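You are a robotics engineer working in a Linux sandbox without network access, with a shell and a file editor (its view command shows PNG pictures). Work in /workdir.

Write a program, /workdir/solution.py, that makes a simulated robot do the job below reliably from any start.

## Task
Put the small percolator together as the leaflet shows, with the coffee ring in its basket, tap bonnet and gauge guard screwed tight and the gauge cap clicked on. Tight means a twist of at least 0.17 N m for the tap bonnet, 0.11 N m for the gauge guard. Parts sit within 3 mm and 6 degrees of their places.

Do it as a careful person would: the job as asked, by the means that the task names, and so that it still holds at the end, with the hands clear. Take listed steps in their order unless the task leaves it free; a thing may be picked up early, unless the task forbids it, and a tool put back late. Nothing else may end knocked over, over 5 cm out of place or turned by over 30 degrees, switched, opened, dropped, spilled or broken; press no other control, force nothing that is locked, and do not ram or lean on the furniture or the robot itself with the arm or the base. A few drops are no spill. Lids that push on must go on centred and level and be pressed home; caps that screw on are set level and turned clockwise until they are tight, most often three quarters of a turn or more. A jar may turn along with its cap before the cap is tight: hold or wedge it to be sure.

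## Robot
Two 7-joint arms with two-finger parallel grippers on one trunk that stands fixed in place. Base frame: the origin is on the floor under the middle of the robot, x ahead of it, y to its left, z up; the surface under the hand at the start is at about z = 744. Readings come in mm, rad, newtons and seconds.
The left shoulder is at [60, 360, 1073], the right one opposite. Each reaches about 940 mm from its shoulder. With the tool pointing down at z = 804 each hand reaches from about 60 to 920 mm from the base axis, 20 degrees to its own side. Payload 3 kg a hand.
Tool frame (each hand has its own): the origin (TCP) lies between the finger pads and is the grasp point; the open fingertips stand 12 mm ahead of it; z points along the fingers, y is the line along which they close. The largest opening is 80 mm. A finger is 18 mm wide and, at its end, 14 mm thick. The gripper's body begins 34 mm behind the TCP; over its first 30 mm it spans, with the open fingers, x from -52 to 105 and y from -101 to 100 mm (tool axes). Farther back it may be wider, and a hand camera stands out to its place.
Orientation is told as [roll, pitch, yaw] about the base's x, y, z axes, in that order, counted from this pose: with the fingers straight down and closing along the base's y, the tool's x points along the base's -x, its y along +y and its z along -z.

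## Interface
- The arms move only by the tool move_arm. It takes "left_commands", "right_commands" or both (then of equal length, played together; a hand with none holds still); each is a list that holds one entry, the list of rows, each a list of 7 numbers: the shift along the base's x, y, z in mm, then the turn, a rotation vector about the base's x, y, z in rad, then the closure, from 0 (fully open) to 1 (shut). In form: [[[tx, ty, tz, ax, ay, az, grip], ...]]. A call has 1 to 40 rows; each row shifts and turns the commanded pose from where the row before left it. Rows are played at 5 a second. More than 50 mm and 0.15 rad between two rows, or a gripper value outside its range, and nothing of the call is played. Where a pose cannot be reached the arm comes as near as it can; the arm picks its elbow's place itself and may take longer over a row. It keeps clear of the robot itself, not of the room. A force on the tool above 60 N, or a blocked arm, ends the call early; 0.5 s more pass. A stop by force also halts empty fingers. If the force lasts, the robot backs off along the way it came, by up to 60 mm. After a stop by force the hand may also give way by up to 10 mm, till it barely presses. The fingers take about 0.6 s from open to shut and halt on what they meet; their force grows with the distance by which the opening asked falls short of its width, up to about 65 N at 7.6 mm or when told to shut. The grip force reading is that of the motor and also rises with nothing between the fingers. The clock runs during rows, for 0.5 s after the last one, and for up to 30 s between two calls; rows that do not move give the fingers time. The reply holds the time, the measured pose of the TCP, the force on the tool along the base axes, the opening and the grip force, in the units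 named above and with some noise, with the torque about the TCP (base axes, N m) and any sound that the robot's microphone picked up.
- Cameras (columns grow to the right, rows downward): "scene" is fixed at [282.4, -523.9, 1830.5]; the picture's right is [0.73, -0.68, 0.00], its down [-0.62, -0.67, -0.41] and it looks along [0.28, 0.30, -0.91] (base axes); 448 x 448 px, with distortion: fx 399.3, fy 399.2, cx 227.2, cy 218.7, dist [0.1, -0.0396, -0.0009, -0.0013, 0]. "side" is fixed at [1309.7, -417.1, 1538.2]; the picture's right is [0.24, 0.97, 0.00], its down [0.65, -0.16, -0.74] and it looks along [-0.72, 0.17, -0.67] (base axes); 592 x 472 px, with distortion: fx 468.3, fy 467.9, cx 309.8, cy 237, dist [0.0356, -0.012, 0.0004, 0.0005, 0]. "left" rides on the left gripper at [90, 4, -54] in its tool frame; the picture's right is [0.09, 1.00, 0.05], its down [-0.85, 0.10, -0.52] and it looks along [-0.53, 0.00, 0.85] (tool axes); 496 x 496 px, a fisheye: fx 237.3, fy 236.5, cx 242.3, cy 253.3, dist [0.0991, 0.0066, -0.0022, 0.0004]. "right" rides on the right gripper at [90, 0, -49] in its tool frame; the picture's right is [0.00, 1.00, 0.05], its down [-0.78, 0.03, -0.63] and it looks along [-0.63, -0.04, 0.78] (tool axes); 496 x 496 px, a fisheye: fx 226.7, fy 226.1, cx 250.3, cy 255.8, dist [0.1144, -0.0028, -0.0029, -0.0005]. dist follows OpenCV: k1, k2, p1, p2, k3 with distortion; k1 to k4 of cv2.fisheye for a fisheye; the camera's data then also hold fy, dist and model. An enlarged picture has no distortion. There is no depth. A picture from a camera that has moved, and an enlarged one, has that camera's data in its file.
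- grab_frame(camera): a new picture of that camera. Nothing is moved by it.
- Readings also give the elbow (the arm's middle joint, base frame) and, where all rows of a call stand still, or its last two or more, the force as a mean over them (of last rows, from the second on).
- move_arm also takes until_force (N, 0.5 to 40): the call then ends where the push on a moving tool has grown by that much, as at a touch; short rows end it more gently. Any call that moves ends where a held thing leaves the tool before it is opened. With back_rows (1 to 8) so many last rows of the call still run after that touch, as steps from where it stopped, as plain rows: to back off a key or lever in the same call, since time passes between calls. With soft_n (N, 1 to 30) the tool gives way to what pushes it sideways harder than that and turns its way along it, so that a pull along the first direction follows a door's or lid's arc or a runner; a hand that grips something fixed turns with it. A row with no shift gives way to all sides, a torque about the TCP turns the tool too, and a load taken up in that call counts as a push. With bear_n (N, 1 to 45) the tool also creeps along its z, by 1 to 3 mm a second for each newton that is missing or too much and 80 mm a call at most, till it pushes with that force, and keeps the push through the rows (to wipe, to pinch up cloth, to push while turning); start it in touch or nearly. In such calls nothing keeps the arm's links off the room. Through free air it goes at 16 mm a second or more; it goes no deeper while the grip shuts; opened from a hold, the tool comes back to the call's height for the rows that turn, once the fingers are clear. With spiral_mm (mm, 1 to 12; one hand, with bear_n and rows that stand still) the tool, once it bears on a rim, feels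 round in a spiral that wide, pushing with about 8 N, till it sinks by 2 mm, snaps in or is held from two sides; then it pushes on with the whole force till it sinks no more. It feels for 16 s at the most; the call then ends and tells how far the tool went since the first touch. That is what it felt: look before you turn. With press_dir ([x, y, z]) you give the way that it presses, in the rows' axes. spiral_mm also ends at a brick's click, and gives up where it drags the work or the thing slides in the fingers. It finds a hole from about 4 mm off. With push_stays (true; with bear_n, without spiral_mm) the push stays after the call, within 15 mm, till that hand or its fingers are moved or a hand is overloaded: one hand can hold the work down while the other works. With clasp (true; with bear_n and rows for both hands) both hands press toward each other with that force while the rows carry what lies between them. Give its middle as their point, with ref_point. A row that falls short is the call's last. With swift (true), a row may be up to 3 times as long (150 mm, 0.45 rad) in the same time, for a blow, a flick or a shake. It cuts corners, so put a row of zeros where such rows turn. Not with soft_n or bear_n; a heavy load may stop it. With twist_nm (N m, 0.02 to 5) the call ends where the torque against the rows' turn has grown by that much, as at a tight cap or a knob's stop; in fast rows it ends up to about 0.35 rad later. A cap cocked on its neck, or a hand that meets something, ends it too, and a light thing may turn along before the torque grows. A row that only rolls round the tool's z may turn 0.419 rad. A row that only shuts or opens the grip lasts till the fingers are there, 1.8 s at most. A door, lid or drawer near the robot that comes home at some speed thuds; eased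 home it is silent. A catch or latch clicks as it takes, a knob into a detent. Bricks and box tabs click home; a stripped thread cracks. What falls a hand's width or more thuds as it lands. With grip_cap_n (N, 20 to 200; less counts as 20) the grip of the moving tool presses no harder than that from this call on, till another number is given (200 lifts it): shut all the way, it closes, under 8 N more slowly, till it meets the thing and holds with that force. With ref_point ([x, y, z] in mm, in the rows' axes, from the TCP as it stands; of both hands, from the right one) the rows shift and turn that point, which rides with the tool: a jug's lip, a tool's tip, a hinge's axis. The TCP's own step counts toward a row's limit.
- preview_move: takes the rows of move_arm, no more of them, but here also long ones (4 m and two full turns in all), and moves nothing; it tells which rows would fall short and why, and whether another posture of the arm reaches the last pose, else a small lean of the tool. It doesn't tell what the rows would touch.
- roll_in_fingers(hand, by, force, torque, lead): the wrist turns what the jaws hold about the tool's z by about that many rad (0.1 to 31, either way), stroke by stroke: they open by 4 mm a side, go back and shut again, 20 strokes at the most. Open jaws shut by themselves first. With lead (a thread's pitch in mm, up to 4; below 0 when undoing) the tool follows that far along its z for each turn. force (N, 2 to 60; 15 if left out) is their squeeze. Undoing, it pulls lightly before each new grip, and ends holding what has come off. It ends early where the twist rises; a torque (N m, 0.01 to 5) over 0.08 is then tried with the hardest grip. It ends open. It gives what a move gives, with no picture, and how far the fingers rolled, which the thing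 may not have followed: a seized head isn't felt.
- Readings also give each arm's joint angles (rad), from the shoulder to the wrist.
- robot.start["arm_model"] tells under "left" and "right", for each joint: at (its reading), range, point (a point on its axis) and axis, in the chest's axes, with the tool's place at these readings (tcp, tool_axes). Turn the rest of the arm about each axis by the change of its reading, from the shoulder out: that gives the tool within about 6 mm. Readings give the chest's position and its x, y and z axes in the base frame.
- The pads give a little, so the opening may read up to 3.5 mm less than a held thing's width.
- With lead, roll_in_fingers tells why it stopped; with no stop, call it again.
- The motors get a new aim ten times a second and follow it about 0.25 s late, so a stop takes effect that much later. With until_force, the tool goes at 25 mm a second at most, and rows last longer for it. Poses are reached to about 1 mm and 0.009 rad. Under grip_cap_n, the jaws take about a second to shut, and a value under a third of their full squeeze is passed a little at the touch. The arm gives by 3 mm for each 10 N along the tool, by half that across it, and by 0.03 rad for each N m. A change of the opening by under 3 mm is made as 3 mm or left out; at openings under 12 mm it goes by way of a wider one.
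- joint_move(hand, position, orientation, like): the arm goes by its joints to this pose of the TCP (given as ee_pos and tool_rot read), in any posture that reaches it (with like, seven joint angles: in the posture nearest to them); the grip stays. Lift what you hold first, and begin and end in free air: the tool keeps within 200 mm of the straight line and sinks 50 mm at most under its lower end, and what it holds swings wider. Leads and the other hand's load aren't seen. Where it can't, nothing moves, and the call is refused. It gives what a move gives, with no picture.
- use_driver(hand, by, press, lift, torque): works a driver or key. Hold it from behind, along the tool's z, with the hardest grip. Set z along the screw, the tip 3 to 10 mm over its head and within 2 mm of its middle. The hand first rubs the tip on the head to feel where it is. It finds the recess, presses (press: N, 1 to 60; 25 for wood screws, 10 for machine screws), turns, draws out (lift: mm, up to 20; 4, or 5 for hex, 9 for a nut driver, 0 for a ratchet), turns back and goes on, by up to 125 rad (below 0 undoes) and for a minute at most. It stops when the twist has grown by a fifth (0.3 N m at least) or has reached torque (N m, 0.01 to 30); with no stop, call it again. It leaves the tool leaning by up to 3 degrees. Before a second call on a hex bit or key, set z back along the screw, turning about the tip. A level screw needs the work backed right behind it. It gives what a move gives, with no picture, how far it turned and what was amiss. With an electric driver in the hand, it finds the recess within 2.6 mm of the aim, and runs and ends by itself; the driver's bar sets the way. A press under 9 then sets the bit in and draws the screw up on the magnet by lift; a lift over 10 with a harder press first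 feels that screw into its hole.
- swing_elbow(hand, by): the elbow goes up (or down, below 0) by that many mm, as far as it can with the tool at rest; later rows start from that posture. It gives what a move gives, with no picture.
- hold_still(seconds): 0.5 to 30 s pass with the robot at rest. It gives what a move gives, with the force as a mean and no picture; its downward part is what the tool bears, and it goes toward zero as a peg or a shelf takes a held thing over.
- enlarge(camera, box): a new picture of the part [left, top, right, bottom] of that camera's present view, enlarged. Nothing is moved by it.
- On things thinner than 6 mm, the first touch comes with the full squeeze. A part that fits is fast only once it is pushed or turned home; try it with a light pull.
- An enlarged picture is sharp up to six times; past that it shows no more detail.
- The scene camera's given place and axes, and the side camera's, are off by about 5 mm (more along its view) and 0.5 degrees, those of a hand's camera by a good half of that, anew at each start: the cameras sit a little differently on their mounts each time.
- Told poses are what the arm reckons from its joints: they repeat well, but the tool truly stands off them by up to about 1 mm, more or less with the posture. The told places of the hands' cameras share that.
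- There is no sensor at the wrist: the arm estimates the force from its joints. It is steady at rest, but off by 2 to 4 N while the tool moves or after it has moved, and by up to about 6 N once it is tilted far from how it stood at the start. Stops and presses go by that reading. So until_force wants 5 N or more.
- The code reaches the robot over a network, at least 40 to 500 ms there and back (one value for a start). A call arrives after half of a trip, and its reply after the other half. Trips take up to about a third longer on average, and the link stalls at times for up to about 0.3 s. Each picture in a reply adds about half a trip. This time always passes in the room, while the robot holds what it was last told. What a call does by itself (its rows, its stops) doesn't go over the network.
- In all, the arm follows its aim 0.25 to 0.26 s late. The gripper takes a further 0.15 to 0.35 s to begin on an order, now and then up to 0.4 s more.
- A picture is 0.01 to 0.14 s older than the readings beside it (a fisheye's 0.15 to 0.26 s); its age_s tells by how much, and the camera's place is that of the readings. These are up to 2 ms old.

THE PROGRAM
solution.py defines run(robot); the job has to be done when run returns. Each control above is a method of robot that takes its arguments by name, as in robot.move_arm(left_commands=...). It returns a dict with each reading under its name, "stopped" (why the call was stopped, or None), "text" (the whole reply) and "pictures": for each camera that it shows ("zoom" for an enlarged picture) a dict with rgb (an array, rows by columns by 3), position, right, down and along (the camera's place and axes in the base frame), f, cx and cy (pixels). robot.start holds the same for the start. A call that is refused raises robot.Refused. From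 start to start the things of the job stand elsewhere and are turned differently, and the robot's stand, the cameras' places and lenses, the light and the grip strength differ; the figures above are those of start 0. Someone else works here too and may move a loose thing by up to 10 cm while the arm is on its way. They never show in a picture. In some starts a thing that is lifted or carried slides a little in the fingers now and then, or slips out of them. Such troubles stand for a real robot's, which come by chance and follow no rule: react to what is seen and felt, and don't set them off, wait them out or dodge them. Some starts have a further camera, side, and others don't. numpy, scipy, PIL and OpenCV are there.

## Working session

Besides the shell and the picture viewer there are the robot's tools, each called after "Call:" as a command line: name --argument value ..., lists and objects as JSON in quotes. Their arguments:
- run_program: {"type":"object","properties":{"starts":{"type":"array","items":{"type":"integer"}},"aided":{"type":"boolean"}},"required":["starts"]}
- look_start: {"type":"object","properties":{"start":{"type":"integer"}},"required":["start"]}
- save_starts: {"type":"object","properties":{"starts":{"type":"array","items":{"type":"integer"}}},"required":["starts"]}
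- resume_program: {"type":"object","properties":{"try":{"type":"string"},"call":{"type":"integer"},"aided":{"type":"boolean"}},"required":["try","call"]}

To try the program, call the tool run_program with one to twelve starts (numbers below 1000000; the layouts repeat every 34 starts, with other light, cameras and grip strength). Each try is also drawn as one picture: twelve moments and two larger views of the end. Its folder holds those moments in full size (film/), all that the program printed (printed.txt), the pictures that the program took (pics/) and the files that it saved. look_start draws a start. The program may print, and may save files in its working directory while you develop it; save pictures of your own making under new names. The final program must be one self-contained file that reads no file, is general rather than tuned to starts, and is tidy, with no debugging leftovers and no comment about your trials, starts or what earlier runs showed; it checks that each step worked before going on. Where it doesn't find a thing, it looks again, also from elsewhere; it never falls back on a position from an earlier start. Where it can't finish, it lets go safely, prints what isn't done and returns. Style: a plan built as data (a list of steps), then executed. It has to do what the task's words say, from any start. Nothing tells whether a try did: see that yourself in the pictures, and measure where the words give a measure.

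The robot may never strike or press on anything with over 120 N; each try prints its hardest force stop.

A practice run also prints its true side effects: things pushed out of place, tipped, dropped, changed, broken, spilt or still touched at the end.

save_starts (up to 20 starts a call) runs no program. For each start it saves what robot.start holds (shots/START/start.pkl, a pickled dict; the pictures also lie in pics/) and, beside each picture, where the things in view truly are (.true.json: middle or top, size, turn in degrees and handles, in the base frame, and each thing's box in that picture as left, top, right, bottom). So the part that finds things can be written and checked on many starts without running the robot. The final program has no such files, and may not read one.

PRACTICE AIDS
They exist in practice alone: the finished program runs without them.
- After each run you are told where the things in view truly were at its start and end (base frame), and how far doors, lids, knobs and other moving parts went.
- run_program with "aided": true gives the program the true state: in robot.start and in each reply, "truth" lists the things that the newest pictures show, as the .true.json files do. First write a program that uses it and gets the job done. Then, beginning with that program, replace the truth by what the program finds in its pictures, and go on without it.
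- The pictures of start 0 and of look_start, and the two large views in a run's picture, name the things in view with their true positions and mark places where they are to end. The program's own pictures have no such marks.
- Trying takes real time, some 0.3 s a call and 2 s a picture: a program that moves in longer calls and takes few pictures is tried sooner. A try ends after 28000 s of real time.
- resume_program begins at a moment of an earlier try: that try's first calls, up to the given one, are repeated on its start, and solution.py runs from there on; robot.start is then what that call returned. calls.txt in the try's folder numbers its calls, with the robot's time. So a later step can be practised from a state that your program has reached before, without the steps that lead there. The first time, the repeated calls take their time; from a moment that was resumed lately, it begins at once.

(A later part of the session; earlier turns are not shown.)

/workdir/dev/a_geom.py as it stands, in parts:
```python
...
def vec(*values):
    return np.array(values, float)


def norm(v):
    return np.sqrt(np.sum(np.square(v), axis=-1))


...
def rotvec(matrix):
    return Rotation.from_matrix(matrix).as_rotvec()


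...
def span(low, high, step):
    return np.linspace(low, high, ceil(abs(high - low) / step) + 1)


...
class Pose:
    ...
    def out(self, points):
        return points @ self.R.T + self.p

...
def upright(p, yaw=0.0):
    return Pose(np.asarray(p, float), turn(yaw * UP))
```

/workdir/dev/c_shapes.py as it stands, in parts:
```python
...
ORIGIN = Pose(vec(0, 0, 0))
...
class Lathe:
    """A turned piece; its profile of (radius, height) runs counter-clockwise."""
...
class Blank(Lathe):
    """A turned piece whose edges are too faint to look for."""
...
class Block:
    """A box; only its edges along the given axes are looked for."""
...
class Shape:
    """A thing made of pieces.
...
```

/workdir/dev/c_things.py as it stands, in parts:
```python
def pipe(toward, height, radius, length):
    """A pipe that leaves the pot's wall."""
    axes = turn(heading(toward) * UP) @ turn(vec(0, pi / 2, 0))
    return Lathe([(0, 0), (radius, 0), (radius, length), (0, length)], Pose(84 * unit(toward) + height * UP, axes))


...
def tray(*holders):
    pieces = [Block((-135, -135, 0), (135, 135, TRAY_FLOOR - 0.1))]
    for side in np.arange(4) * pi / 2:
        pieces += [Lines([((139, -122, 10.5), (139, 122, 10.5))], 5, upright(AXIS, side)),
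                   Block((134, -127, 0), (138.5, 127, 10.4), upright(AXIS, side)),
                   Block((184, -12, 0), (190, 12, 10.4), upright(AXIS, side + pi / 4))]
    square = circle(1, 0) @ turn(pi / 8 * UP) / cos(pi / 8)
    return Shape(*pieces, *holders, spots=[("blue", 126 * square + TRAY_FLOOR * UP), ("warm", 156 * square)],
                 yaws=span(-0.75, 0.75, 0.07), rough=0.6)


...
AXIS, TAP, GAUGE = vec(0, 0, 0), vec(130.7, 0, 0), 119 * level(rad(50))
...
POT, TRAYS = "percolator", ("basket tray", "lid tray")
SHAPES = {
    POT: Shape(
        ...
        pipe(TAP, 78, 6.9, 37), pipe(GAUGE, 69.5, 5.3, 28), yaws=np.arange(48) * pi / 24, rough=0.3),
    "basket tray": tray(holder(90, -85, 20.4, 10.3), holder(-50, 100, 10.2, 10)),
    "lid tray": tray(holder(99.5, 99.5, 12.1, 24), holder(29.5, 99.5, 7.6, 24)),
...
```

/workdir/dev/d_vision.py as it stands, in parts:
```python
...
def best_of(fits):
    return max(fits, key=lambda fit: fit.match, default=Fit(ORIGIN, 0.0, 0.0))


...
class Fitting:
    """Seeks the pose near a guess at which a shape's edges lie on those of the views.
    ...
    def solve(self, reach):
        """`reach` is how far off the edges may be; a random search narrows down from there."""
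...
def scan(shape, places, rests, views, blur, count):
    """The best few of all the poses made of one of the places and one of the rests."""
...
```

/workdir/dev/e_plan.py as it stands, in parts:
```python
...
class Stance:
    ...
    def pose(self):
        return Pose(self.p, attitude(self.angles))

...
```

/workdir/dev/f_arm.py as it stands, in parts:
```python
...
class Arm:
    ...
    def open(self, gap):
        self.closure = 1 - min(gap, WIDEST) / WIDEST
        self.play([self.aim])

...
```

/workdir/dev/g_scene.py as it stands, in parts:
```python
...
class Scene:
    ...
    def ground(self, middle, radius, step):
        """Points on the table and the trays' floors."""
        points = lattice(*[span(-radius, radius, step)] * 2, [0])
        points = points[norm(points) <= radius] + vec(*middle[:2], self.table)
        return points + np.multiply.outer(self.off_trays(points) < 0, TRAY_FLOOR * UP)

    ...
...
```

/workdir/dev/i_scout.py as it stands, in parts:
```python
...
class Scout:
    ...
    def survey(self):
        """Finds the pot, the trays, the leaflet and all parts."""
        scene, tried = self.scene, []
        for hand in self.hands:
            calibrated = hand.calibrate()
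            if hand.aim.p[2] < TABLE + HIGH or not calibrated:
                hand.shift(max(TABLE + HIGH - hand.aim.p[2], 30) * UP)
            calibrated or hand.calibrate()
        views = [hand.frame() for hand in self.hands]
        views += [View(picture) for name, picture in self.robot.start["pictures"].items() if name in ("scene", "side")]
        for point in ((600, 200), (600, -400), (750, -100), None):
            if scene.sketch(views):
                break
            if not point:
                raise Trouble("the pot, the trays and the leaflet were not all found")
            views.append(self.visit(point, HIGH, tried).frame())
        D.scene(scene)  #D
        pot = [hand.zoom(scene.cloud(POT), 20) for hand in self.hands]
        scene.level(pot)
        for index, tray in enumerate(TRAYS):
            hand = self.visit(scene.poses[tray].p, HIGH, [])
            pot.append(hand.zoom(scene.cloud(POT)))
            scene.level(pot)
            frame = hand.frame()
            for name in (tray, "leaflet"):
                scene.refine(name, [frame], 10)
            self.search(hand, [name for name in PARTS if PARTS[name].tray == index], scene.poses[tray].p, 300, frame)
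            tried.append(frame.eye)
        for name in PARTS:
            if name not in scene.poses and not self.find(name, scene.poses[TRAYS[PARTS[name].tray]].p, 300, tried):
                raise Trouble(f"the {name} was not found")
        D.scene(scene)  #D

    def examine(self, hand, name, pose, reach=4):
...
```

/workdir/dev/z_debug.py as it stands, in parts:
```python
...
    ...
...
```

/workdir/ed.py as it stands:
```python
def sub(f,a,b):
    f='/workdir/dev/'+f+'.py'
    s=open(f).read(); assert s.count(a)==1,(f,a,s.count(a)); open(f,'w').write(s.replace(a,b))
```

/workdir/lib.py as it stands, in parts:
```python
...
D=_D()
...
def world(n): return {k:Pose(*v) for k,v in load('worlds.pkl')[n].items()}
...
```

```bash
            D.log("  pressed", force, "to", height, "F", hand.reading("ft_force"), hand.reply.get("sound"))  #D
            if height < part.home + 1:
                break

    def insert(self, hand):
        part = hand.part
        for peck in [AXIS, AXIS, *(1.3 * level(np.arange(5) * 0.8 * pi))]:
            mouth, floor = self.line_up(hand)
            height = self.lower(hand, mouth + peck, floor)
            if height < part.inside:
                if part.push:
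                    self.press(hand, mouth[2] - part.entry)
                return self.let_go(hand)
            D.log("  BLOCKED", height)  #D
            hand.shift((part.entry + HOVER - height) * UP, 6)
        raise Trouble(f"the {part.name} did not go in")

    def inspect(self, hand, part, height):
        """Looks from where the hand is, and in doubt from higher up, whether the part sits at this height."""
        scene, shape, views = self.scene, part.shape, []
        doubt = (3, 3, 0.6) if part.aside else (0.6, 0.6, 2.5)
        for rise in (0, 45):
            if rise:
                hand.shift(rise * UP)
            cloud = scene.seat(part, height).out(np.r_[shape.cloud, circle(22, -25), circle(22, part.entry - height)])
            views += [hand.zoom(cloud)] + ([hand.frame()] if part.seat is AXIS else [])
            scene.note(part.name, scene.seat(part, height))
            self.fit_pot(replace(part, onto=POT), views, 3)
            seat = scene.seat(part, height)
            fit = best_of(Fitting(shape, seat @ upright(lift * UP, 2 * pi * k / shape.spins), views,
                                  doubt + (0.015, 0.015, 0.4 * (shape.spins > 1)), scene.things(part.name)).solve(4)
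                          for lift in span(0, (part.entry - height) * bool(rise), 9) for k in range(shape.spins))
            off = seat.into(fit.pose.out(shape.middle)) - shape.middle
            D.fit("inspect", part.name, fit, seat); D.log("  off", off, np.degrees(fit.pose.lean)); D.truly(part)  #D
            if fit.match > FAINT and norm(off) < 2.8 and fit.pose.lean < rad(5.5):
                scene.note(part.name, fit.pose)
                return True
        if fit.match > SEEN:
            scene.note(part.name, fit.pose)
        else:
            scene.forget(part.name)
        return False

    def recover(self):
        """Gets both hands empty and up into free air."""
        for hand in self.hands:
            if hand.part:
                self.scene.last[hand.part.name] = hand.pose.p
                if hand.gap < 2.5:
                    hand.part = None
            if hand.aim.p[2] < self.scene.table + HIGH - 40:
                hand.shift(40 * UP, 10)
            if hand.part:
                self.set_down(hand)

    def fit(self, name):
        """Takes a part to its seat, trying anew till it is seen to sit there."""
        part, reason = PARTS[name], "it did not sit right"
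        for _ in range(10):
            try:
                self.recover() if any(hand.part for hand in self.hands) else None
                move = self.approach(part)
                self.take(part, move)
                if not move.direct:
                    self.set_down(move.hand, move.put)
                    continue
                self.insert(move.hand)
                if self.inspect(move.hand, part, part.rest):
                    return self.scene.seated.append(name)
                D.log("  NOT SEATED")  #D
            except DeadEnd:
                raise
            except Trouble as trouble:
                reason = trouble
                D.log("  TROUBLE", trouble)  #D
                with suppress(Trouble):
                    self.recover()
        raise DeadEnd(reason)

    def stroke(self, hand, part, start, angle, grip, pace):
        """Turns the part clockwise from this pose of the hand and lets go; tells the twist at the end."""
        axis = Pose(self.scene.seat(part, 0).p)

        def arc(first, last, step):
            return [axis @ upright(AXIS, yaw) @ axis.inverse() @ start for yaw in span(first, last, step)[1:]]

        hand.play(arc(wrap(hand.stance.yaw - stance_of(start).yaw), 0, 0.14) or [start])
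        hand.shut(grip)
        hand.play(arc(0, -angle, pace) + arc(0, -angle, pace)[-1:])
        loaded, gap = hand.reading("ft_torque")[2], hand.gap
        force = hand.reading("ft_force")  #D
        hand.open(part.width + RELEASE)
        D.log("  stroke", round(np.degrees(angle)), "grip", grip, "gap", gap, "F", force, "T", loaded, "twist", loaded - hand.reading("ft_torque")[2])  #D
        return loaded - hand.reading("ft_torque")[2] if gap > part.width - 5 else 0.0

    def screw(self, name, twist):
        """Turns a part on by light strokes, then by short and firm ones till it bears well over this twist."""
        part, scene = PARTS[name], self.scene
        hand, stance, sweep = self.planner.sweep(part)
        within = scene.seat(part, 0).inverse() @ stance.pose
        around = np.r_[circle(22, part.home - 30), circle(22, part.home + 25)]
        hand.open(part.width + RELEASE + 4)
        self.travel(hand, stance.shifted((part.shape.height - part.bite + 25) * UP))
        self.fit_pot(part, [hand.zoom(scene.seat(part, 0).out(around))], 3)
        if hand.go(scene.seat(part, 0) @ within, 5, until_force=TOUCH):
            raise Trouble(f"the hand met something over the {name}")
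        turned, grip, firm = 0.0, 20, 0
        for count in range(60):
            if count % 4 == 0 or grip > 20:
                self.fit_pot(part, [hand.zoom(scene.seat(part, 0).out(around))], 3)
                D.truly(part)  #D
            angle = sweep if grip == 20 else rad(20)
            felt = self.stroke(hand, part, scene.seat(part, 0) @ within, angle, grip, 0.14 if grip == 20 else 0.06)
            turned += angle
            firm = firm + 1 if felt > 1.5 * twist else 0
            if firm == 2 or turned > rad(1300):
                break
            if felt > 0.1 or turned > rad(1100):
                grip = min(grip + 5, 40) if grip > 20 else 28
        hand.shift((part.shape.height - part.bite + 25) * UP, 12)
        if not self.inspect(hand, part, part.home):
            raise DeadEnd(f"the {name} did not screw down")

    def withdraw(self):
        """Lets go safely and takes both hands clear."""
        with suppress(Trouble):
            self.recover()
        for hand in self.hands:
            self.park(hand)


PLAN = [
    ("survey",),
    ("fit", "pump stem"),
    ("fit", "stem spring"),
    ("fit", "basket"),
    ("fit", "coffee ring"),
    ("fit", "spreader plate"),
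    ("fit", "lid"),
    ("fit", "seat cup"),
    ("fit", "tap spring"),
    ("fit", "bonnet"),
    ("screw", "bonnet", 0.17),
    ("fit", "gauge guard"),
    ("screw", "gauge guard", 0.11),
    ("fit", "sight tube"),
    ("fit", "gauge cap"),
]


def run(robot):
    robot = D.wrap(robot)  #D
    job = Job(robot)
    for index, (action, *details) in enumerate(PLAN):
        try:
            D.log("STEP", action, *details)  #D
            getattr(job, action)(*details)
        except Trouble as trouble:
            print(f"Stopped: {trouble}. Not done: " + ", ".join(" ".join(step[:2]) for step in PLAN[index:]))
            break
    job.withdraw()
E
cat > dev/z_debug.py <<'E'


import pickle, traceback
np.set_printoptions(suppress=True)
TRUE = {"pump stem": "pump stem", "stem spring": "stem spring", "basket": "coffee basket", "coffee ring": "coffee filter ring",
        "spreader plate": "spreader plate", "lid": "percolator lid", "seat cup": "tap seat cup", "tap spring": "tap spring",
        "bonnet": "tap bonnet", "gauge guard": "gauge guard", "sight tube": "sight tube", "gauge cap": "gauge cap"}
def world_of(T):
    W = {}
    for n, m in TRUE.items():
        if m in T:
            t = T[m]
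            R = turn(rad(t["yaw"]) * UP) @ turn(vec(0, rad(t["tilt"]) * (t["tilt"] > 25), 0))
            W[n] = Pose(vec(*t["centre"]) - R[:, 2] * t["size"][2] / 2, R)
    if "small percolator" in T:
        t = T["small percolator"]; a = rad(t["yaw"])
        W["percolator"] = upright((t["centre"][0] - 28.5 * sin(a), t["centre"][1] + 28.5 * cos(a), t["foot_top_z"][0]), a - pi / 2)
    for n in TRAYS:
        if n in T: W[n] = upright((*T[n]["centre"][:2], T[n]["foot_top_z"][0]), rad(T[n]["yaw"] + 90))
    return W
def flat(p): return None if p is None else (p.p, p.R)
class Debug:
    def __init__(s): s.lines, s.T, s.time, s.calls, s.views, s.fits, s.last, s.raw = [], {}, 0.0, 0, {}, [], None, {}
    def wrap(s, robot):
        class Proxy:
            start, Refused = robot.start, robot.Refused
            def __getattr__(_, name):
                def call(**k):
                    r = getattr(robot, name)(**k); s.calls += 1; s.last = r
                    s.time = r.get("time", s.time)
                    if r.get("pictures"): s.T.update({t["name"]: t for t in r.get("truth") or []})
                    return r
                return call
        s.T.update({t["name"]: t for t in robot.start.get("truth") or []})
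        return Proxy()
    def log(s, *a):
        line = "%4d %4.0f " % (s.calls, s.time) + " ".join(str(np.round(x, 2)) if isinstance(x, (np.ndarray, float)) else str(x) for x in a)
        with open("log.txt", "a") as f: f.write(" ".join(line.split("\n")) + "\n")
    def acted(s, arm, control, k):
        r = arm.reply; heard = [l for l in r["text"].split("\n") if l.startswith("heard")]
        if r["stopped"] or heard: s.log("   >", control, str(r["stopped"])[:110], *heard)
    def shot(s, hand, view):
        pic = list(s.last["pictures"].values())[0]; view.id = s.calls
        s.views[view.id] = ({k: v for k, v in pic.items() if k != "rgb"}, flat(hand.mount), round(hand.gap), flat(view.tool), s.last.get("truth"), len(s.views) + 1)
    def fit(s, tag, name, fit, guess, tool=None, at=None):
        W = world_of(s.T); at = SHAPES[name].height / 2 * UP if at is None else at
        R = np.eye(3) if tool is None else turn(stance_of(tool).yaw * UP)
        err = "err %s" % np.round((fit.pose.out(at) - W[name].out(at)) @ R, 1) if name in W else ""
        s.log("   ", tag, name, "m %.2f s %.2f" % (fit.match, fit.sight), "d", np.round((fit.pose.out(at) - guess.out(at)) @ R, 1), "lean %.1f" % np.degrees(fit.pose.lean), err, "#%d" % len(s.fits))
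        s.fits.append((tag, name, s.raw.get(id(fit), (None, None))[1], flat(fit.pose), fit.match)); s.raw.clear()
    def truly(s, part):
        W = world_of(s.T)
        if part.name in W and POT in W:
            t = s.T[TRUE[part.name]]; s.log("   TRUE", W[POT].into(W[part.name].p) - part.seat, "tilt", t["tilt"], "yaw", t["yaw"], "pot", W[POT].p, s.T["small percolator"]["yaw"])
    def scene(s, scene):
        W = world_of(s.T); s.log("SCENE table", scene.table, *["%s %s" % (n, np.round(p.p - W[n].p, 1) if n in W else np.round(p.p)) for n, p in scene.poses.items()])
D = Debug()
NAMES = {id(v): k for k, v in SHAPES.items()}
_solve = Fitting.solve
def solve(self, reach):
    fit = _solve(self, reach)
    D.raw[id(fit)] = fit, (flat(self.about @ self.within), [(getattr(v, "id", None), [(NAMES[id(a)], flat(b)) for a, b in v.covers[1:]]) for v in self.views], self.doubt,
                      [(NAMES[id(a)], flat(b)) for a, b in self.things], flat(self.about), reach)
    return fit
Fitting.solve = solve
_run = run
def run(robot):
    try: _run(robot)
    except Exception: print(traceback.format_exc()[-900:]); D.log(traceback.format_exc())
    D.log("END"); pickle.dump((D.views, D.fits), open("debug.pkl", "wb"))
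E
python - <<'E'
from ed import sub
sub('a_geom','from copy import copy\n','import time\nfrom contextlib import suppress\nfrom copy import copy\n')
sub('a_geom','''says what."""
''','''says what."""


class DeadEnd(Trouble):
    """A trouble that trying again does not mend."""
''')
sub('a_geom','def fallen(pose)','''def line(start, goal, step):
    """Poses that lead straight from start to goal."""
    shift, turned = goal.p - start.p, rotvec(goal.R @ start.R.T)
    count = max(1, ceil(norm(shift) / step), ceil(norm(turned) / 0.13))
    return [Pose(start.p + s * shift, turn(s * turned) @ start.R) for s in np.arange(1, count + 1) / count]


def fallen(pose)''')
sub('d_vision','RANDOM = np.random.default_rng(0)\n','RANDOM = np.random.default_rng(0)\nFAINT, SEEN, SURE = 0.3, 0.48, 0.6  # grades of how well a picture bears out a shape\n')
sub('d_vision','self.size, self.fields = np.array(self.rgb.shape[1::-1]), {}','self.size, self.fields, self.tool = np.array(self.rgb.shape[1::-1]), {}, None')
sub('e_plan','''        return replace(self, p=self.p + shift)
''','''        return replace(self, p=self.p + shift)

    def distance(self, other):
        return norm(self.p - other.p) + 100 * norm(wrap(self.angles - other.angles))
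''')
sub('h_planner','''        return self.take.cost + self.put.cost + 0.15 * abs(self.take.yaw - self.put.yaw)''','''        detour = min(1.5, self.hand.offset(self.take) / 25) + norm(self.take.p - self.hand.aim.p) / 800
        return self.take.cost + self.put.cost + 0.15 * abs(self.take.yaw - self.put.yaw) + detour''')
sub('h_planner','    @property\n    def cost','    @cached_property\n    def cost')
sub('h_planner','''    def options(self''','''    def fits(self, hand, stance):
        """Whether the hand, with what it holds, can take this stance."""
        load = load_of(hand.part, hand.held)
        return bool(rate(hand.chain, self.scene.relief(), stance.p[None], stance.angles[None], load, 0, stance.p[2]))

    def options(self''')
sub('c_parts','''AXIS, "pump stem", 211.7, 223, 152''','''AXIS, "basket", 211.7, 223, 152''')
sub('c_parts','''AXIS, "pump stem", 211.7, 195''','''AXIS, "basket", 211.7, 195''')
sub('c_parts','TAP, POT, 97.4, 95.3','TAP, POT, 111.8, 95.3')
sub('c_parts','207.1, 210.5','217.1, 210.5')
sub('g_scene','''class Scene:
    def __init__(self, table):
        self.table, self.poses, self.seated = table, {}, []
''','''TABLE = 740.0  # the table's rough height, till it is measured
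SHOVE = 120.0  # how far someone else may have moved a part


class Scene:
    """The poses of the things as last seen, the parts that sit in the pot, and where missing ones last were."""

    def __init__(self, table):
        self.table, self.poses, self.seated, self.last = table, {}, [], {}

    def loose(self):
        return {name: pose for name, pose in self.poses.items() if name in PARTS and name not in self.seated}

    def cloud(self, name):
        return self.poses[name].out(SHAPES[name].cloud)

    def forget(self, name):
        self.last[name] = self.poses.pop(name).p
''')
sub('g_scene','''    def guesses(self''','''    def refine(self, name, views, reach, least=SEEN):
        """Notes a better pose for a known thing if these views show it; tells whether they do."""
        fit = self.fit(name, self.poses[name], views, reach, spin=True)
        D.fit("refine", name, fit, self.poses[name])  #D
        if fit.match > least:
            self.note(name, fit.pose)
        return fit.match > least

    def level(self, views, guesses=None):
        """Fits the pot, either way round, and takes the table's height from it."""
        fit = best_of(Fitting(SHAPES[POT], guess @ upright(AXIS, yaw), views, (8, 8, 8, 0, 0, 0.1)).solve(10)
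                      for guess in guesses or [self.poses[POT]] for yaw in (0, pi))
        D.fit("level", POT, fit, fit.pose)  #D
        if fit.match > 0.15:
            self.table, self.poses[POT] = fit.pose.p[2], fit.pose
            for name in {*TRAYS, "leaflet"} & set(self.poses):
                self.poses[name] = self.poses[name].shifted((self.table - self.poses[name].p[2]) * UP)

    def sketch(self, views):
        """Roughly finds the pot, the trays at its sides and the leaflet behind; tells whether all are known."""
        pot = SHAPES[POT]
        bodies = scan(Shape(pot.pieces[0]), self.ground(vec(650, -100), 520, 8), [ORIGIN], views, 7, 3)
        self.level(views, [guess for body in bodies for guess in scan(
            pot, self.ground(body.p, 8, 8), [upright(AXIS, yaw) for yaw in pot.yaws], views, 5, 2)])
        for name, beside, way in ((TRAYS[0], POT, (-50, 300)), (TRAYS[1], POT, (-80, -300)), ("leaflet", TRAYS[0], (260, 0))):
            if beside in self.poses:
                guesses = self.guesses(name, views, self.poses[beside].p[:2] + way, 280, STANDING, 4)
                fit = best_of(self.fit(name, guess, views, 13) for guess in guesses)
                D.fit("sketch", name, fit, fit.pose)  #D
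                if fit.match > 0.22:
                    self.note(name, fit.pose)
        return {POT, *TRAYS, "leaflet"} <= set(self.poses)

    def guesses(self''')
sub('c_things','yaws=np.arange(36) * pi / 18','yaws=np.arange(48) * pi / 24')
sub('f_arm','self.part = self.held = None','self.part = self.held = self.first_view = None')
E
cat > mk.sh <<'E'
cd /workdir/dev
F="a_geom.py b_kin.py c_shapes.py c_things.py c_parts.py d_vision.py d_hand.py e_plan.py g_scene.py h_planner.py f_arm.py i_scout.py j_job.py"
if [ "$1" = final ]; then cat $F | grep -v '#D$' > ../solution.py; else cat $F z_debug.py "$@" > ../solution.py; fi
python -c "import ast;ast.parse(open('../solution.py').read())" && wc -l ../solution.py; python -m pyflakes ../solution.py 2>/dev/null | head
E
sh mk.sh; sed -i 's/^np.set_printoptions(suppress=True,precision/class _D:\n    def __getattr__(s,n): return lambda *a,**k: None\nD=_D()\n&/' lib.py
export OMP_NUM_THREADS=1 OPENBLAS_NUM_THREADS=1; cat > t18.py <<'E'
from lib import *
class DD:
    def fit(s,tag,n,f,g): out.append('%s %.2f %s'%(n[:3],f.match,'%.0f/%.0f'%(norm(f.pose.p-W[n].p),np.degrees(rotvec(f.pose.R@W[n].R.T)[2])) if n!='leaflet' else ''))
D=DD()
for i in (list(range(36))+[49,83,1021,5004])[int(sys.argv[1])::2]:
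    st=load(f'shots/{i}/start.pkl'); W=world(i); t=time.time(); out=[]
    V=[View(c,ORIGIN,[(hand_shape(80.),toolpose(st,k))] if k in('left','right') else []) for k,c in st['pictures'].items() if k!='side']
    ok=Scene(TABLE).sketch(V); print(i,ok,*out,'%.0fs'%(time.time()-t))
E
(python t18.py 0 > v/o0 2>&1 & python t18.py 1 > v/o1 2>&1; wait; paste v/o0 v/o1)
```

```text
1846 ../solution.py
0 True 7s	1 False 7s
2 True 7s	3 True 6s
4 True 7s	5 True 7s
6 True 7s	7 True 7s
8 True 7s	9 True 7s
10 True 7s	11 True 7s
12 True 7s	13 True 8s
14 True 7s	15 True 7s
16 True 7s	17 True 7s
18 True 7s	19 True 8s
20 True 7s	21 True 7s
22 True 7s	23 True 7s
24 True 7s	25 True 7s
26 True 8s	27 True 8s
28 True 8s	29 True 8s
30 True 7s	31 True 8s
32 True 8s	33 True 8s
34 True 7s	35 True 8s
49 True 8s	83 True 8s
1021 True 8s	5004 True 8s
```

```bash
cd /workdir; export OMP_NUM_THREADS=1 OPENBLAS_NUM_THREADS=1; sed -i 's/^D=DD()/import lib; lib.D=DD()/' t18.py; (python t18.py 0 > v/o0 2>&1 & python t18.py 1 > v/o1 2>&1; wait; paste v/o0 v/o1)
```

```text
0 True per 0.41 3/-0 bas 0.54 1/-1 lid 0.73 4/-1 lea 0.46  8s	1 False per 0.38 5/47 bas 0.51 6/-0 lid 0.18 35/6 lea 0.41  8s
2 True per 0.37 3/179 bas 0.41 2/-0 lid 0.52 7/-0 lea 0.37  8s	3 True per 0.53 1/-1 bas 0.62 3/89 lid 0.62 3/-0 lea 0.42  7s
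4 True per 0.46 5/-1 bas 0.63 6/0 lid 0.61 3/0 lea 0.40  9s	5 True per 0.41 7/-1 bas 0.47 10/0 lid 0.66 11/0 lea 0.39  8s
6 True per 0.35 5/0 bas 0.60 9/1 lid 0.62 9/0 lea 0.41  8s	7 True per 0.40 4/179 bas 0.52 4/0 lid 0.65 4/1 lea 0.51  8s
8 True per 0.49 5/1 bas 0.61 4/-0 lid 0.60 4/-0 lea 0.48  8s	9 True per 0.45 3/0 bas 0.56 3/0 lid 0.55 3/89 lea 0.37  8s
10 True per 0.45 1/0 bas 0.47 3/0 lid 0.61 1/1 lea 0.42  7s	11 True per 0.44 4/0 bas 0.59 5/-0 lid 0.64 3/0 lea 0.39  8s
12 True per 0.55 6/1 bas 0.54 6/0 lid 0.82 6/0 lea 0.47  8s	13 True per 0.45 4/180 bas 0.57 2/-0 lid 0.68 1/-0 lea 0.43  8s
14 True per 0.46 1/0 bas 0.69 1/0 lid 0.54 1/-0 lea 0.42  7s	15 True per 0.41 3/-0 bas 0.65 5/-0 lid 0.66 5/-0 lea 0.46  7s
16 True per 0.42 6/-1 bas 0.64 5/-0 lid 0.67 5/-0 lea 0.44  8s	17 True per 0.46 3/0 bas 0.55 7/-0 lid 0.56 8/0 lea 0.52  7s
18 True per 0.35 2/-0 bas 0.62 4/0 lid 0.70 2/-1 lea 0.63  7s	19 True per 0.56 6/-0 bas 0.58 6/-0 lid 0.59 9/-1 lea 0.39  8s
20 True per 0.45 2/-0 bas 0.58 4/0 lid 0.69 4/0 lea 0.53  7s	21 True per 0.53 2/0 bas 0.64 3/-1 lid 0.60 8/-0 lea 0.58  7s
22 True per 0.56 4/-0 bas 0.54 5/-1 lid 0.63 5/0 lea 0.55  6s	23 True per 0.34 2/-0 bas 0.56 4/0 lid 0.77 8/0 lea 0.55  7s
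24 True per 0.43 3/-179 bas 0.49 6/0 lid 0.68 13/0 lea 0.46  7s	25 True per 0.34 4/45 bas 0.56 21/0 lid 0.45 19/0 lea 0.39  6s
26 True per 0.43 3/0 bas 0.59 5/-0 lid 0.33 5/-0 lea 0.33  7s	27 True per 0.46 4/-0 bas 0.45 4/-0 lid 0.54 3/89 lea 0.45  7s
28 True per 0.43 3/-0 bas 0.55 5/-0 lid 0.46 12/0 lea 0.47  7s	29 True per 0.48 3/1 bas 0.61 3/-0 lid 0.64 2/-0 lea 0.40  6s
30 True per 0.47 7/0 bas 0.47 6/-0 lid 0.67 20/-0 lea 0.38  6s	31 True per 0.46 4/0 bas 0.62 6/0 lid 0.78 6/-0 lea 0.40  6s
32 True per 0.38 2/1 bas 0.56 3/0 lid 0.46 3/-0 lea 0.41  7s	33 True per 0.43 4/0 bas 0.63 3/-0 lid 0.50 4/0 lea 0.50  7s
34 True per 0.41 3/0 bas 0.70 3/-0 lid 0.69 3/-1 lea 0.57  7s	35 True per 0.29 3/25 bas 0.49 9/1 lid 0.56 7/-0 lea 0.41  7s
49 True per 0.41 10/179 bas 0.50 5/-1 lid 0.42 6/-1 lea 0.38  7s	83 True per 0.55 4/0 bas 0.54 4/-0 lid 0.59 4/-1 lea 0.35  7s
1021 True per 0.47 2/0 bas 0.56 4/0 lid 0.42 3/-0 lea 0.30  7s	5004 True per 0.44 3/-0 bas 0.60 7/1 lid 0.59 10/-0 lea 0.48  7s
```

```bash
cd /workdir; export OMP_NUM_THREADS=1 OPENBLAS_NUM_THREADS=1; python - <<'E'
from ed import sub
s=open('dev/g_scene.py').read()
a=s.index('    def level('); b=s.index('        D.fit("level"')
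s=s[:a]+'''    def level(self, views, near):
        """Fits the pot near one of these poses, however it is turned, and takes the table's height from it."""
        body = best_of(Fitting(POT_BODY, pose, views, (8, 8, 8, 0, 0, 0)).solve(10) for pose in near)
        turns = [upright(AXIS, yaw) for yaw in span(0, 2 * pi, 0.04)]
        fit = best_of(Fitting(SHAPES[POT], guess, views, (3, 3, 3, 0, 0, 0.04)).solve(4)
                      for guess in scan(POT_FITTINGS, body.pose.p[None], turns, views, 2, 5))
'''+s[b:]
a=s.index('        pot = SHAPES[POT]'); b=s.index('        for name, beside, way')
s=s[:a]+'''        self.level(views, scan(POT_BODY, self.ground(vec(650, -100), 520, 8), [ORIGIN], views, 7, 3))
'''+s[b:]
s=s.replace('''    def guesses(self''','''    def turn_trays(self):
        """A tray's outline is the same four ways round; the part in its first holder tells which it is."""
        for tray, part in zip(TRAYS, ("pump stem", "gauge guard")):
            holder = SHAPES[tray].pieces[-2].at.p
            self.poses[tray] = min((self.poses[tray] @ upright(AXIS, k * pi / 2) for k in range(4)),
                                   key=lambda pose: norm(pose.out(holder) - self.poses[part].p))

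    def guesses(self''')
open('dev/g_scene.py','w').write(s)
s=open('dev/c_things.py').read()
a=s.index('SHAPES = {'); b=s.index('    "basket tray": tray(')
s=s[:a]+'''BODY = [(0, 5), (86.2, 5), (86.2, 55.6), (85.2, 55.7), (85.2, 223), (83, 223.2), (83, 58), (26, 58), (26, 72),
        (22.7, 72), (19.7, 65.5), (19.7, 61), (0, 61)]
FITTINGS = [
    Block((-25, 86, 188), (25, 112, 195), sharp="xy"), Block((-25, -112, 188), (25, -86, 195), sharp="xy"),
    Lathe([(0, 45.5), (5.7, 45.5), (7.4, 67.5), (12.8, 67.5), (12.8, 73.5), (0, 73.5)], Pose(TAP)),
    Lathe([(9.4, 73.5), (12.8, 73.5), (12.8, 97.4), (10.7, 97.4), (9.4, 96.1)], Pose(TAP)),
    Lathe([(0, 62.8), (11.8, 62.8), (11.8, 81), (7.45, 81), (7.45, 88.3), (0, 88.3)], Pose(GAUGE)),
    pipe(TAP, 78, 6.9, 37), pipe(GAUGE, 69.5, 5.3, 28)]
POT_BODY, POT_FITTINGS = Shape(Lathe(BODY), rough=0.6), Shape(Blank(BODY), *FITTINGS)
SHAPES = {
    POT: Shape(Lathe(BODY), *FITTINGS, rough=0.3),
'''+s[b:]
s=s.replace('yaws=span(-0.75, 0.75, 0.07)','yaws=span(-0.78, 0.78, 0.07)')
open('dev/c_things.py','w').write(s)
sub('i_scout','''for hand in self.hands]
        scene.level(pot)''','''for hand in self.hands]
        scene.level(pot, [scene.poses[POT]])''')
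sub('i_scout','''            scene.level(pot)
''','''            scene.level(pot, [scene.poses[POT]])
''')
sub('i_scout','''was not found")
        D.scene''','''was not found")
        scene.turn_trays()
        D.scene''')
E
python - <<'E'
from lib import *
print([np.degrees([rotvec(world(i)[k].R)[2] for k in TRAYS]).round().tolist() for i in range(34)])
E
(python t18.py 0 > v/o0 2>&1 & python t18.py 1 > v/o1 2>&1; wait; cat v/o0 v/o1 | cut -d' ' -f1,2,4,5 | tr '\n' '|'); sh mk.sh
```

```text
[[-23.0, -9.0], [-15.0, -18.0], [32.0, 5.0], [-15.0, -1.0], [-1.0, 19.0], [-1.0, -23.0], [-10.0, -6.0], [-15.0, -33.0], [15.0, 9.0], [-7.0, -30.0], [-18.0, -22.0], [-7.0, -6.0], [3.0, 13.0], [22.0, 10.0], [13.0, 5.0], [-1.0, 6.0], [6.0, 5.0], [2.0, 4.0], [1.0, 3.0], [5.0, 6.0], [2.0, -14.0], [-27.0, -38.0], [1.0, -1.0], [-10.0, -13.0], [18.0, 18.0], [-15.0, -7.0], [4.0, 8.0], [-12.0, -29.0], [3.0, -5.0], [-10.0, -2.0], [6.0, -18.0], [-13.0, -5.0], [-8.0, -2.0], [-2.0, 0.0]]
0 True 0.42 3/-0|2 True 0.36 3/178|4 True 0.46 5/-1|6 True 0.36 5/0|8 True 0.49 5/1|10 True 0.45 1/0|12 True 0.55 6/0|14 True 0.44 2/0|16 True 0.42 6/-1|18 True 0.34 2/-0|20 True 0.44 2/-0|22 True 0.56 4/0|24 True 0.41 4/179|26 True 0.42 2/1|28 True 0.42 3/-179|30 True 0.46 7/0|32 True 0.37 2/1|34 True 0.40 3/-0|49 True 0.35 2/-176|1021 True 0.47 2/0|1 True 0.42 4/-0|3 True 0.53 1/-0|5 True 0.40 7/-1|7 True 0.43 4/179|9 True 0.45 3/0|11 True 0.44 4/0|13 True 0.45 4/-180|15 True 0.41 3/-0|17 True 0.45 3/0|19 True 0.53 6/0|21 True 0.52 2/0|23 True 0.33 3/-0|25 True 0.45 5/-0|27 True 0.46 4/-0|29 True 0.49 3/1|31 True 0.46 5/0|33 True 0.44 4/0|35 True 0.35 4/-0|83 True 0.55 5/-179|5004 True 0.44 3/-1|1855 ../solution.py
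```

Call:
run_program --starts '[8,2,13,20]' --aided true

```text
start 8: the program ran to its end; ended at 419 s after 306 calls; force stops 0; side effects: pc seat is still touched; picture: runs/016_start8/film.png
truly, at the start (base frame, mm): pump stem middle [657.0, 132.0, 820.0], turned -48.0 degrees; stem spring middle [605.0, 123.0, 753.0], turned -83.0 degrees; coffee basket middle [595.0, 250.0, 770.0], turned -128.0 degrees; coffee filter ring middle [537.0, -385.0, 754.0], turned -9.0 degrees; spreader plate middle [494.0, 130.0, 753.0], turned 49.0 degrees; percolator lid middle [679.0, -453.0, 769.0], turned 106.0 degrees; tap seat cup middle [473.0, 273.0, 764.0], turned -101.0 degrees; tap spring middle [469.0, 237.0, 752.0], turned -62.0 degrees; sight tube middle [638.0, -337.0, 809.0], turned -89.0 degrees; tap bonnet middle [416.0, 258.0, 773.0], turned -4.0 degrees; gauge guard middle [705.0, -307.0, 808.0], turned -142.0 degrees; gauge cap middle [527.0, -523.0, 757.0], turned 26.0 degrees; small percolator middle [606.0, -97.0, 854.0], turned -46.0 degrees; basket tray middle [548.0, 190.0, 747.0], turned -75.0 degrees; percolator leaflet middle [884.0, 142.0, 874.0], turned -98.0 degrees; lid tray middle [621.0, -421.0, 753.0], turned -81.0 degrees
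truly, at the end (base frame, mm): pump stem middle [626.0, -78.0, 878.0], turned -47.0 degrees; stem spring middle [625.0, -78.0, 882.0], turned -76.0 degrees; coffee basket middle [626.0, -78.0, 915.0], turned -129.0 degrees; coffee filter ring middle [626.0, -78.0, 902.0], turned -12.0 degrees; spreader plate middle [627.0, -77.0, 941.0], turned 63.0 degrees; percolator lid middle [627.0, -78.0, 982.0], turned 106.0 degrees; tap seat cup middle [319.0, 654.0, 1056.0], turned 93.0 degrees; tap spring middle [467.0, 239.0, 752.0], turned -62.0 degrees; sight tube middle [638.0, -337.0, 809.0], turned -89.0 degrees; tap bonnet middle [414.0, 260.0, 773.0], turned -4.0 degrees; gauge guard middle [705.0, -307.0, 808.0], turned -142.0 degrees; gauge cap middle [527.0, -523.0, 757.0], turned 26.0 degrees
Stopped: the seat cup is not seen in the fingers. Not done: fit seat cup, fit tap spring, fit bonnet, screw bonnet, fit gauge guard, screw gauge guard, fit sight tube, fit gauge cap

start 2: the program ran to its end; ended at 381 s after 310 calls; force stops 0; side effects: pc seat is still touched; picture: runs/016_start2/film.png
truly, at the start (base frame, mm): pump stem middle [726.0, 351.0, 814.0], turned -11.0 degrees; stem spring middle [667.0, 313.0, 747.0], turned 69.0 degrees; coffee basket middle [634.0, 459.0, 764.0], turned 100.0 degrees; coffee filter ring middle [657.0, -127.0, 748.0], turned -145.0 degrees; spreader plate middle [577.0, 293.0, 747.0], turned -1.0 degrees; percolator lid middle [779.0, -212.0, 763.0], turned -64.0 degrees; tap seat cup middle [484.0, 444.0, 758.0], turned 75.0 degrees; tap spring middle [657.0, 360.0, 746.0], turned 168.0 degrees; sight tube middle [761.0, -104.0, 803.0], turned 63.0 degrees; tap bonnet middle [478.0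, 372.0, 767.0], turned 90.0 degrees; gauge guard middle [830.0, -77.0, 802.0], turned 168.0 degrees; gauge cap middle [622.0, -253.0, 751.0], turned -85.0 degrees; small percolator middle [736.0, 107.0, 848.0], turned -81.0 degrees; basket tray middle [605.0, 375.0, 741.0], turned -58.0 degrees; lid tray middle [738.0, -185.0, 747.0], turned -85.0 degrees
truly, at the end (base frame, mm): pump stem middle [763.0, 111.0, 872.0], turned -6.0 degrees; stem spring middle [762.0, 112.0, 876.0], turned 61.0 degrees; coffee basket middle [762.0, 112.0, 909.0], turned 100.0 degrees; coffee filter ring middle [763.0, 110.0, 896.0], turned -149.0 degrees; spreader plate middle [761.0, 111.0, 935.0], turned 8.0 degrees; percolator lid middle [764.0, 112.0, 976.0], turned -64.0 degrees; tap seat cup middle [318.0, 654.0, 1049.0], turned 153.0 degrees; tap spring middle [657.0, 360.0, 746.0], turned 168.0 degrees; sight tube middle [761.0, -104.0, 803.0], turned 63.0 degrees; tap bonnet middle [478.0, 372.0, 767.0], turned 90.0 degrees; gauge guard middle [830.0, -77.0, 802.0], turned 168.0 degrees; gauge cap middle [622.0, -253.0, 751.0], turned -85.0 degrees
Stopped: the seat cup is not seen in the fingers. Not done: fit seat cup, fit tap spring, fit bonnet, screw bonnet, fit gauge guard, screw gauge guard, fit sight tube, fit gauge cap

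start 13: the program ran to its end; ended at 987 s after 607 calls; force stops 0; side effects: none; picture: runs/016_start13/film.png
truly, at the start (base frame, mm): pump stem middle [641.0, 106.0, 815.0], turned 56.0 degrees; stem spring middle [600.0, 66.0, 748.0], turned 83.0 degrees; coffee basket middle [563.0, 219.0, 765.0], turned 123.0 degrees; coffee filter ring middle [610.0, -348.0, 749.0], turned -93.0 degrees; spreader plate middle [500.0, 81.0, 748.0], turned -155.0 degrees; percolator lid middle [734.0, -436.0, 764.0], turned -130.0 degrees; tap seat cup middle [675.0, 243.0, 756.0], turned -57.0 degrees; tap spring middle [466.0, 311.0, 743.0], turned 15.0 degrees; sight tube middle [734.0, -298.0, 804.0], turned 144.0 degrees; tap bonnet middle [372.0, 218.0, 758.0], turned -25.0 degrees; gauge guard middle [763.0, -293.0, 803.0], turned -63.0 degrees; gauge cap middle [610.0, -474.0, 752.0], turned 100.0 degrees; basket tray middle [525.0, 151.0, 742.0], turned -68.0 degrees; small percolator middle [638.0, -110.0, 849.0], turned -113.0 degrees; percolator leaflet middle [837.0, 241.0, 869.0], turned -65.0 degrees
truly, at the end (base frame, mm): pump stem middle [662.0, -121.0, 873.0], turned 56.0 degrees; stem spring middle [663.0, -121.0, 877.0], turned 50.0 degrees; coffee basket middle [662.0, -121.0, 910.0], turned 126.0 degrees; coffee filter ring middle [662.0, -121.0, 897.0], turned -92.0 degrees; spreader plate middle [662.0, -121.0, 936.0], turned -156.0 degrees; percolator lid middle [664.0, -121.0, 977.0], turned -126.0 degrees; tap seat cup middle [568.0, 175.0, 749.0], turned -140.0 degrees; tap spring middle [466.0, 311.0, 743.0], turned 15.0 degrees; sight tube middle [734.0, -297.0, 804.0], turned 144.0 degrees; tap bonnet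 middle [372.0, 218.0, 758.0], turned -22.0 degrees; gauge guard middle [763.0, -293.0, 803.0], turned -63.0 degrees; gauge cap middle [610.0, -474.0, 753.0], turned 100.0 degrees
Stopped: no hand got over the seat cup. Not done: fit seat cup, fit tap spring, fit bonnet, screw bonnet, fit gauge guard, screw gauge guard, fit sight tube, fit gauge cap

start 20: the program ran to its end; ended at 104 s after 80 calls; force stops 0; side effects: pc coil is still touched; picture: runs/016_start20/film.png
truly, at the start (base frame, mm): pump stem middle [767.0, 5.0, 818.0], turned 159.0 degrees; stem spring middle [704.0, 0.0, 751.0], turned 7.0 degrees; coffee basket middle [742.0, 160.0, 767.0], turned -171.0 degrees; coffee filter ring middle [590.0, -448.0, 752.0], turned 141.0 degrees; spreader plate middle [612.0, 49.0, 751.0], turned -66.0 degrees; percolator lid middle [676.0, -587.0, 766.0], turned 54.0 degrees; tap seat cup middle [597.0, 241.0, 758.0], turned 1.0 degrees; tap spring middle [522.0, -59.0, 746.0], turned -129.0 degrees; sight tube middle [693.0, -453.0, 806.0], turned 10.0 degrees; tap bonnet middle [555.0, 154.0, 771.0], turned 178.0 degrees; gauge guard middle [768.0, -448.0, 805.0], turned 48.0 degrees; gauge cap middle [520.0, -542.0, 755.0], turned -56.0 degrees; basket tray middle [674.0, 86.0, 745.0], turned -88.0 degrees; small percolator middle [656.0, -179.0, 851.0], turned -141.0 degrees; lid tray middle [647.0, -522.0, 751.0], turned -104.0 degrees
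truly, at the end (base frame, mm): pump stem middle [672.0, -201.0, 876.0], turned 158.0 degrees; stem spring middle [325.0, -660.0, 1068.0], turned -117.0 degrees; coffee basket middle [742.0, 160.0, 767.0], turned -171.0 degrees; coffee filter ring middle [590.0, -448.0, 752.0], turned 141.0 degrees; spreader plate middle [612.0, 49.0, 751.0], turned -66.0 degrees; percolator lid middle [676.0, -587.0, 766.0], turned 54.0 degrees; tap seat cup middle [597.0, 241.0, 758.0], turned 1.0 degrees; tap spring middle [522.0, -59.0, 746.0], turned -129.0 degrees; sight tube middle [693.0, -453.0, 806.0], turned 10.0 degrees; tap bonnet middle [555.0, 154.0, 771.0], turned 178.0 degrees; gauge guard middle [768.0, -448.0, 805.0], turned 48.0 degrees; gauge cap middle [520.0, -542.0, 755.0], turned -56.0 degrees
Stopped: there is no free spot for the stem spring. Not done: fit stem spring, fit basket, fit coffee ring, fit spreader plate, fit lid, fit seat cup, fit tap spring, fit bonnet, screw bonnet, fit gauge guard, screw gauge guard, fit sight tube, fit gauge cap
```

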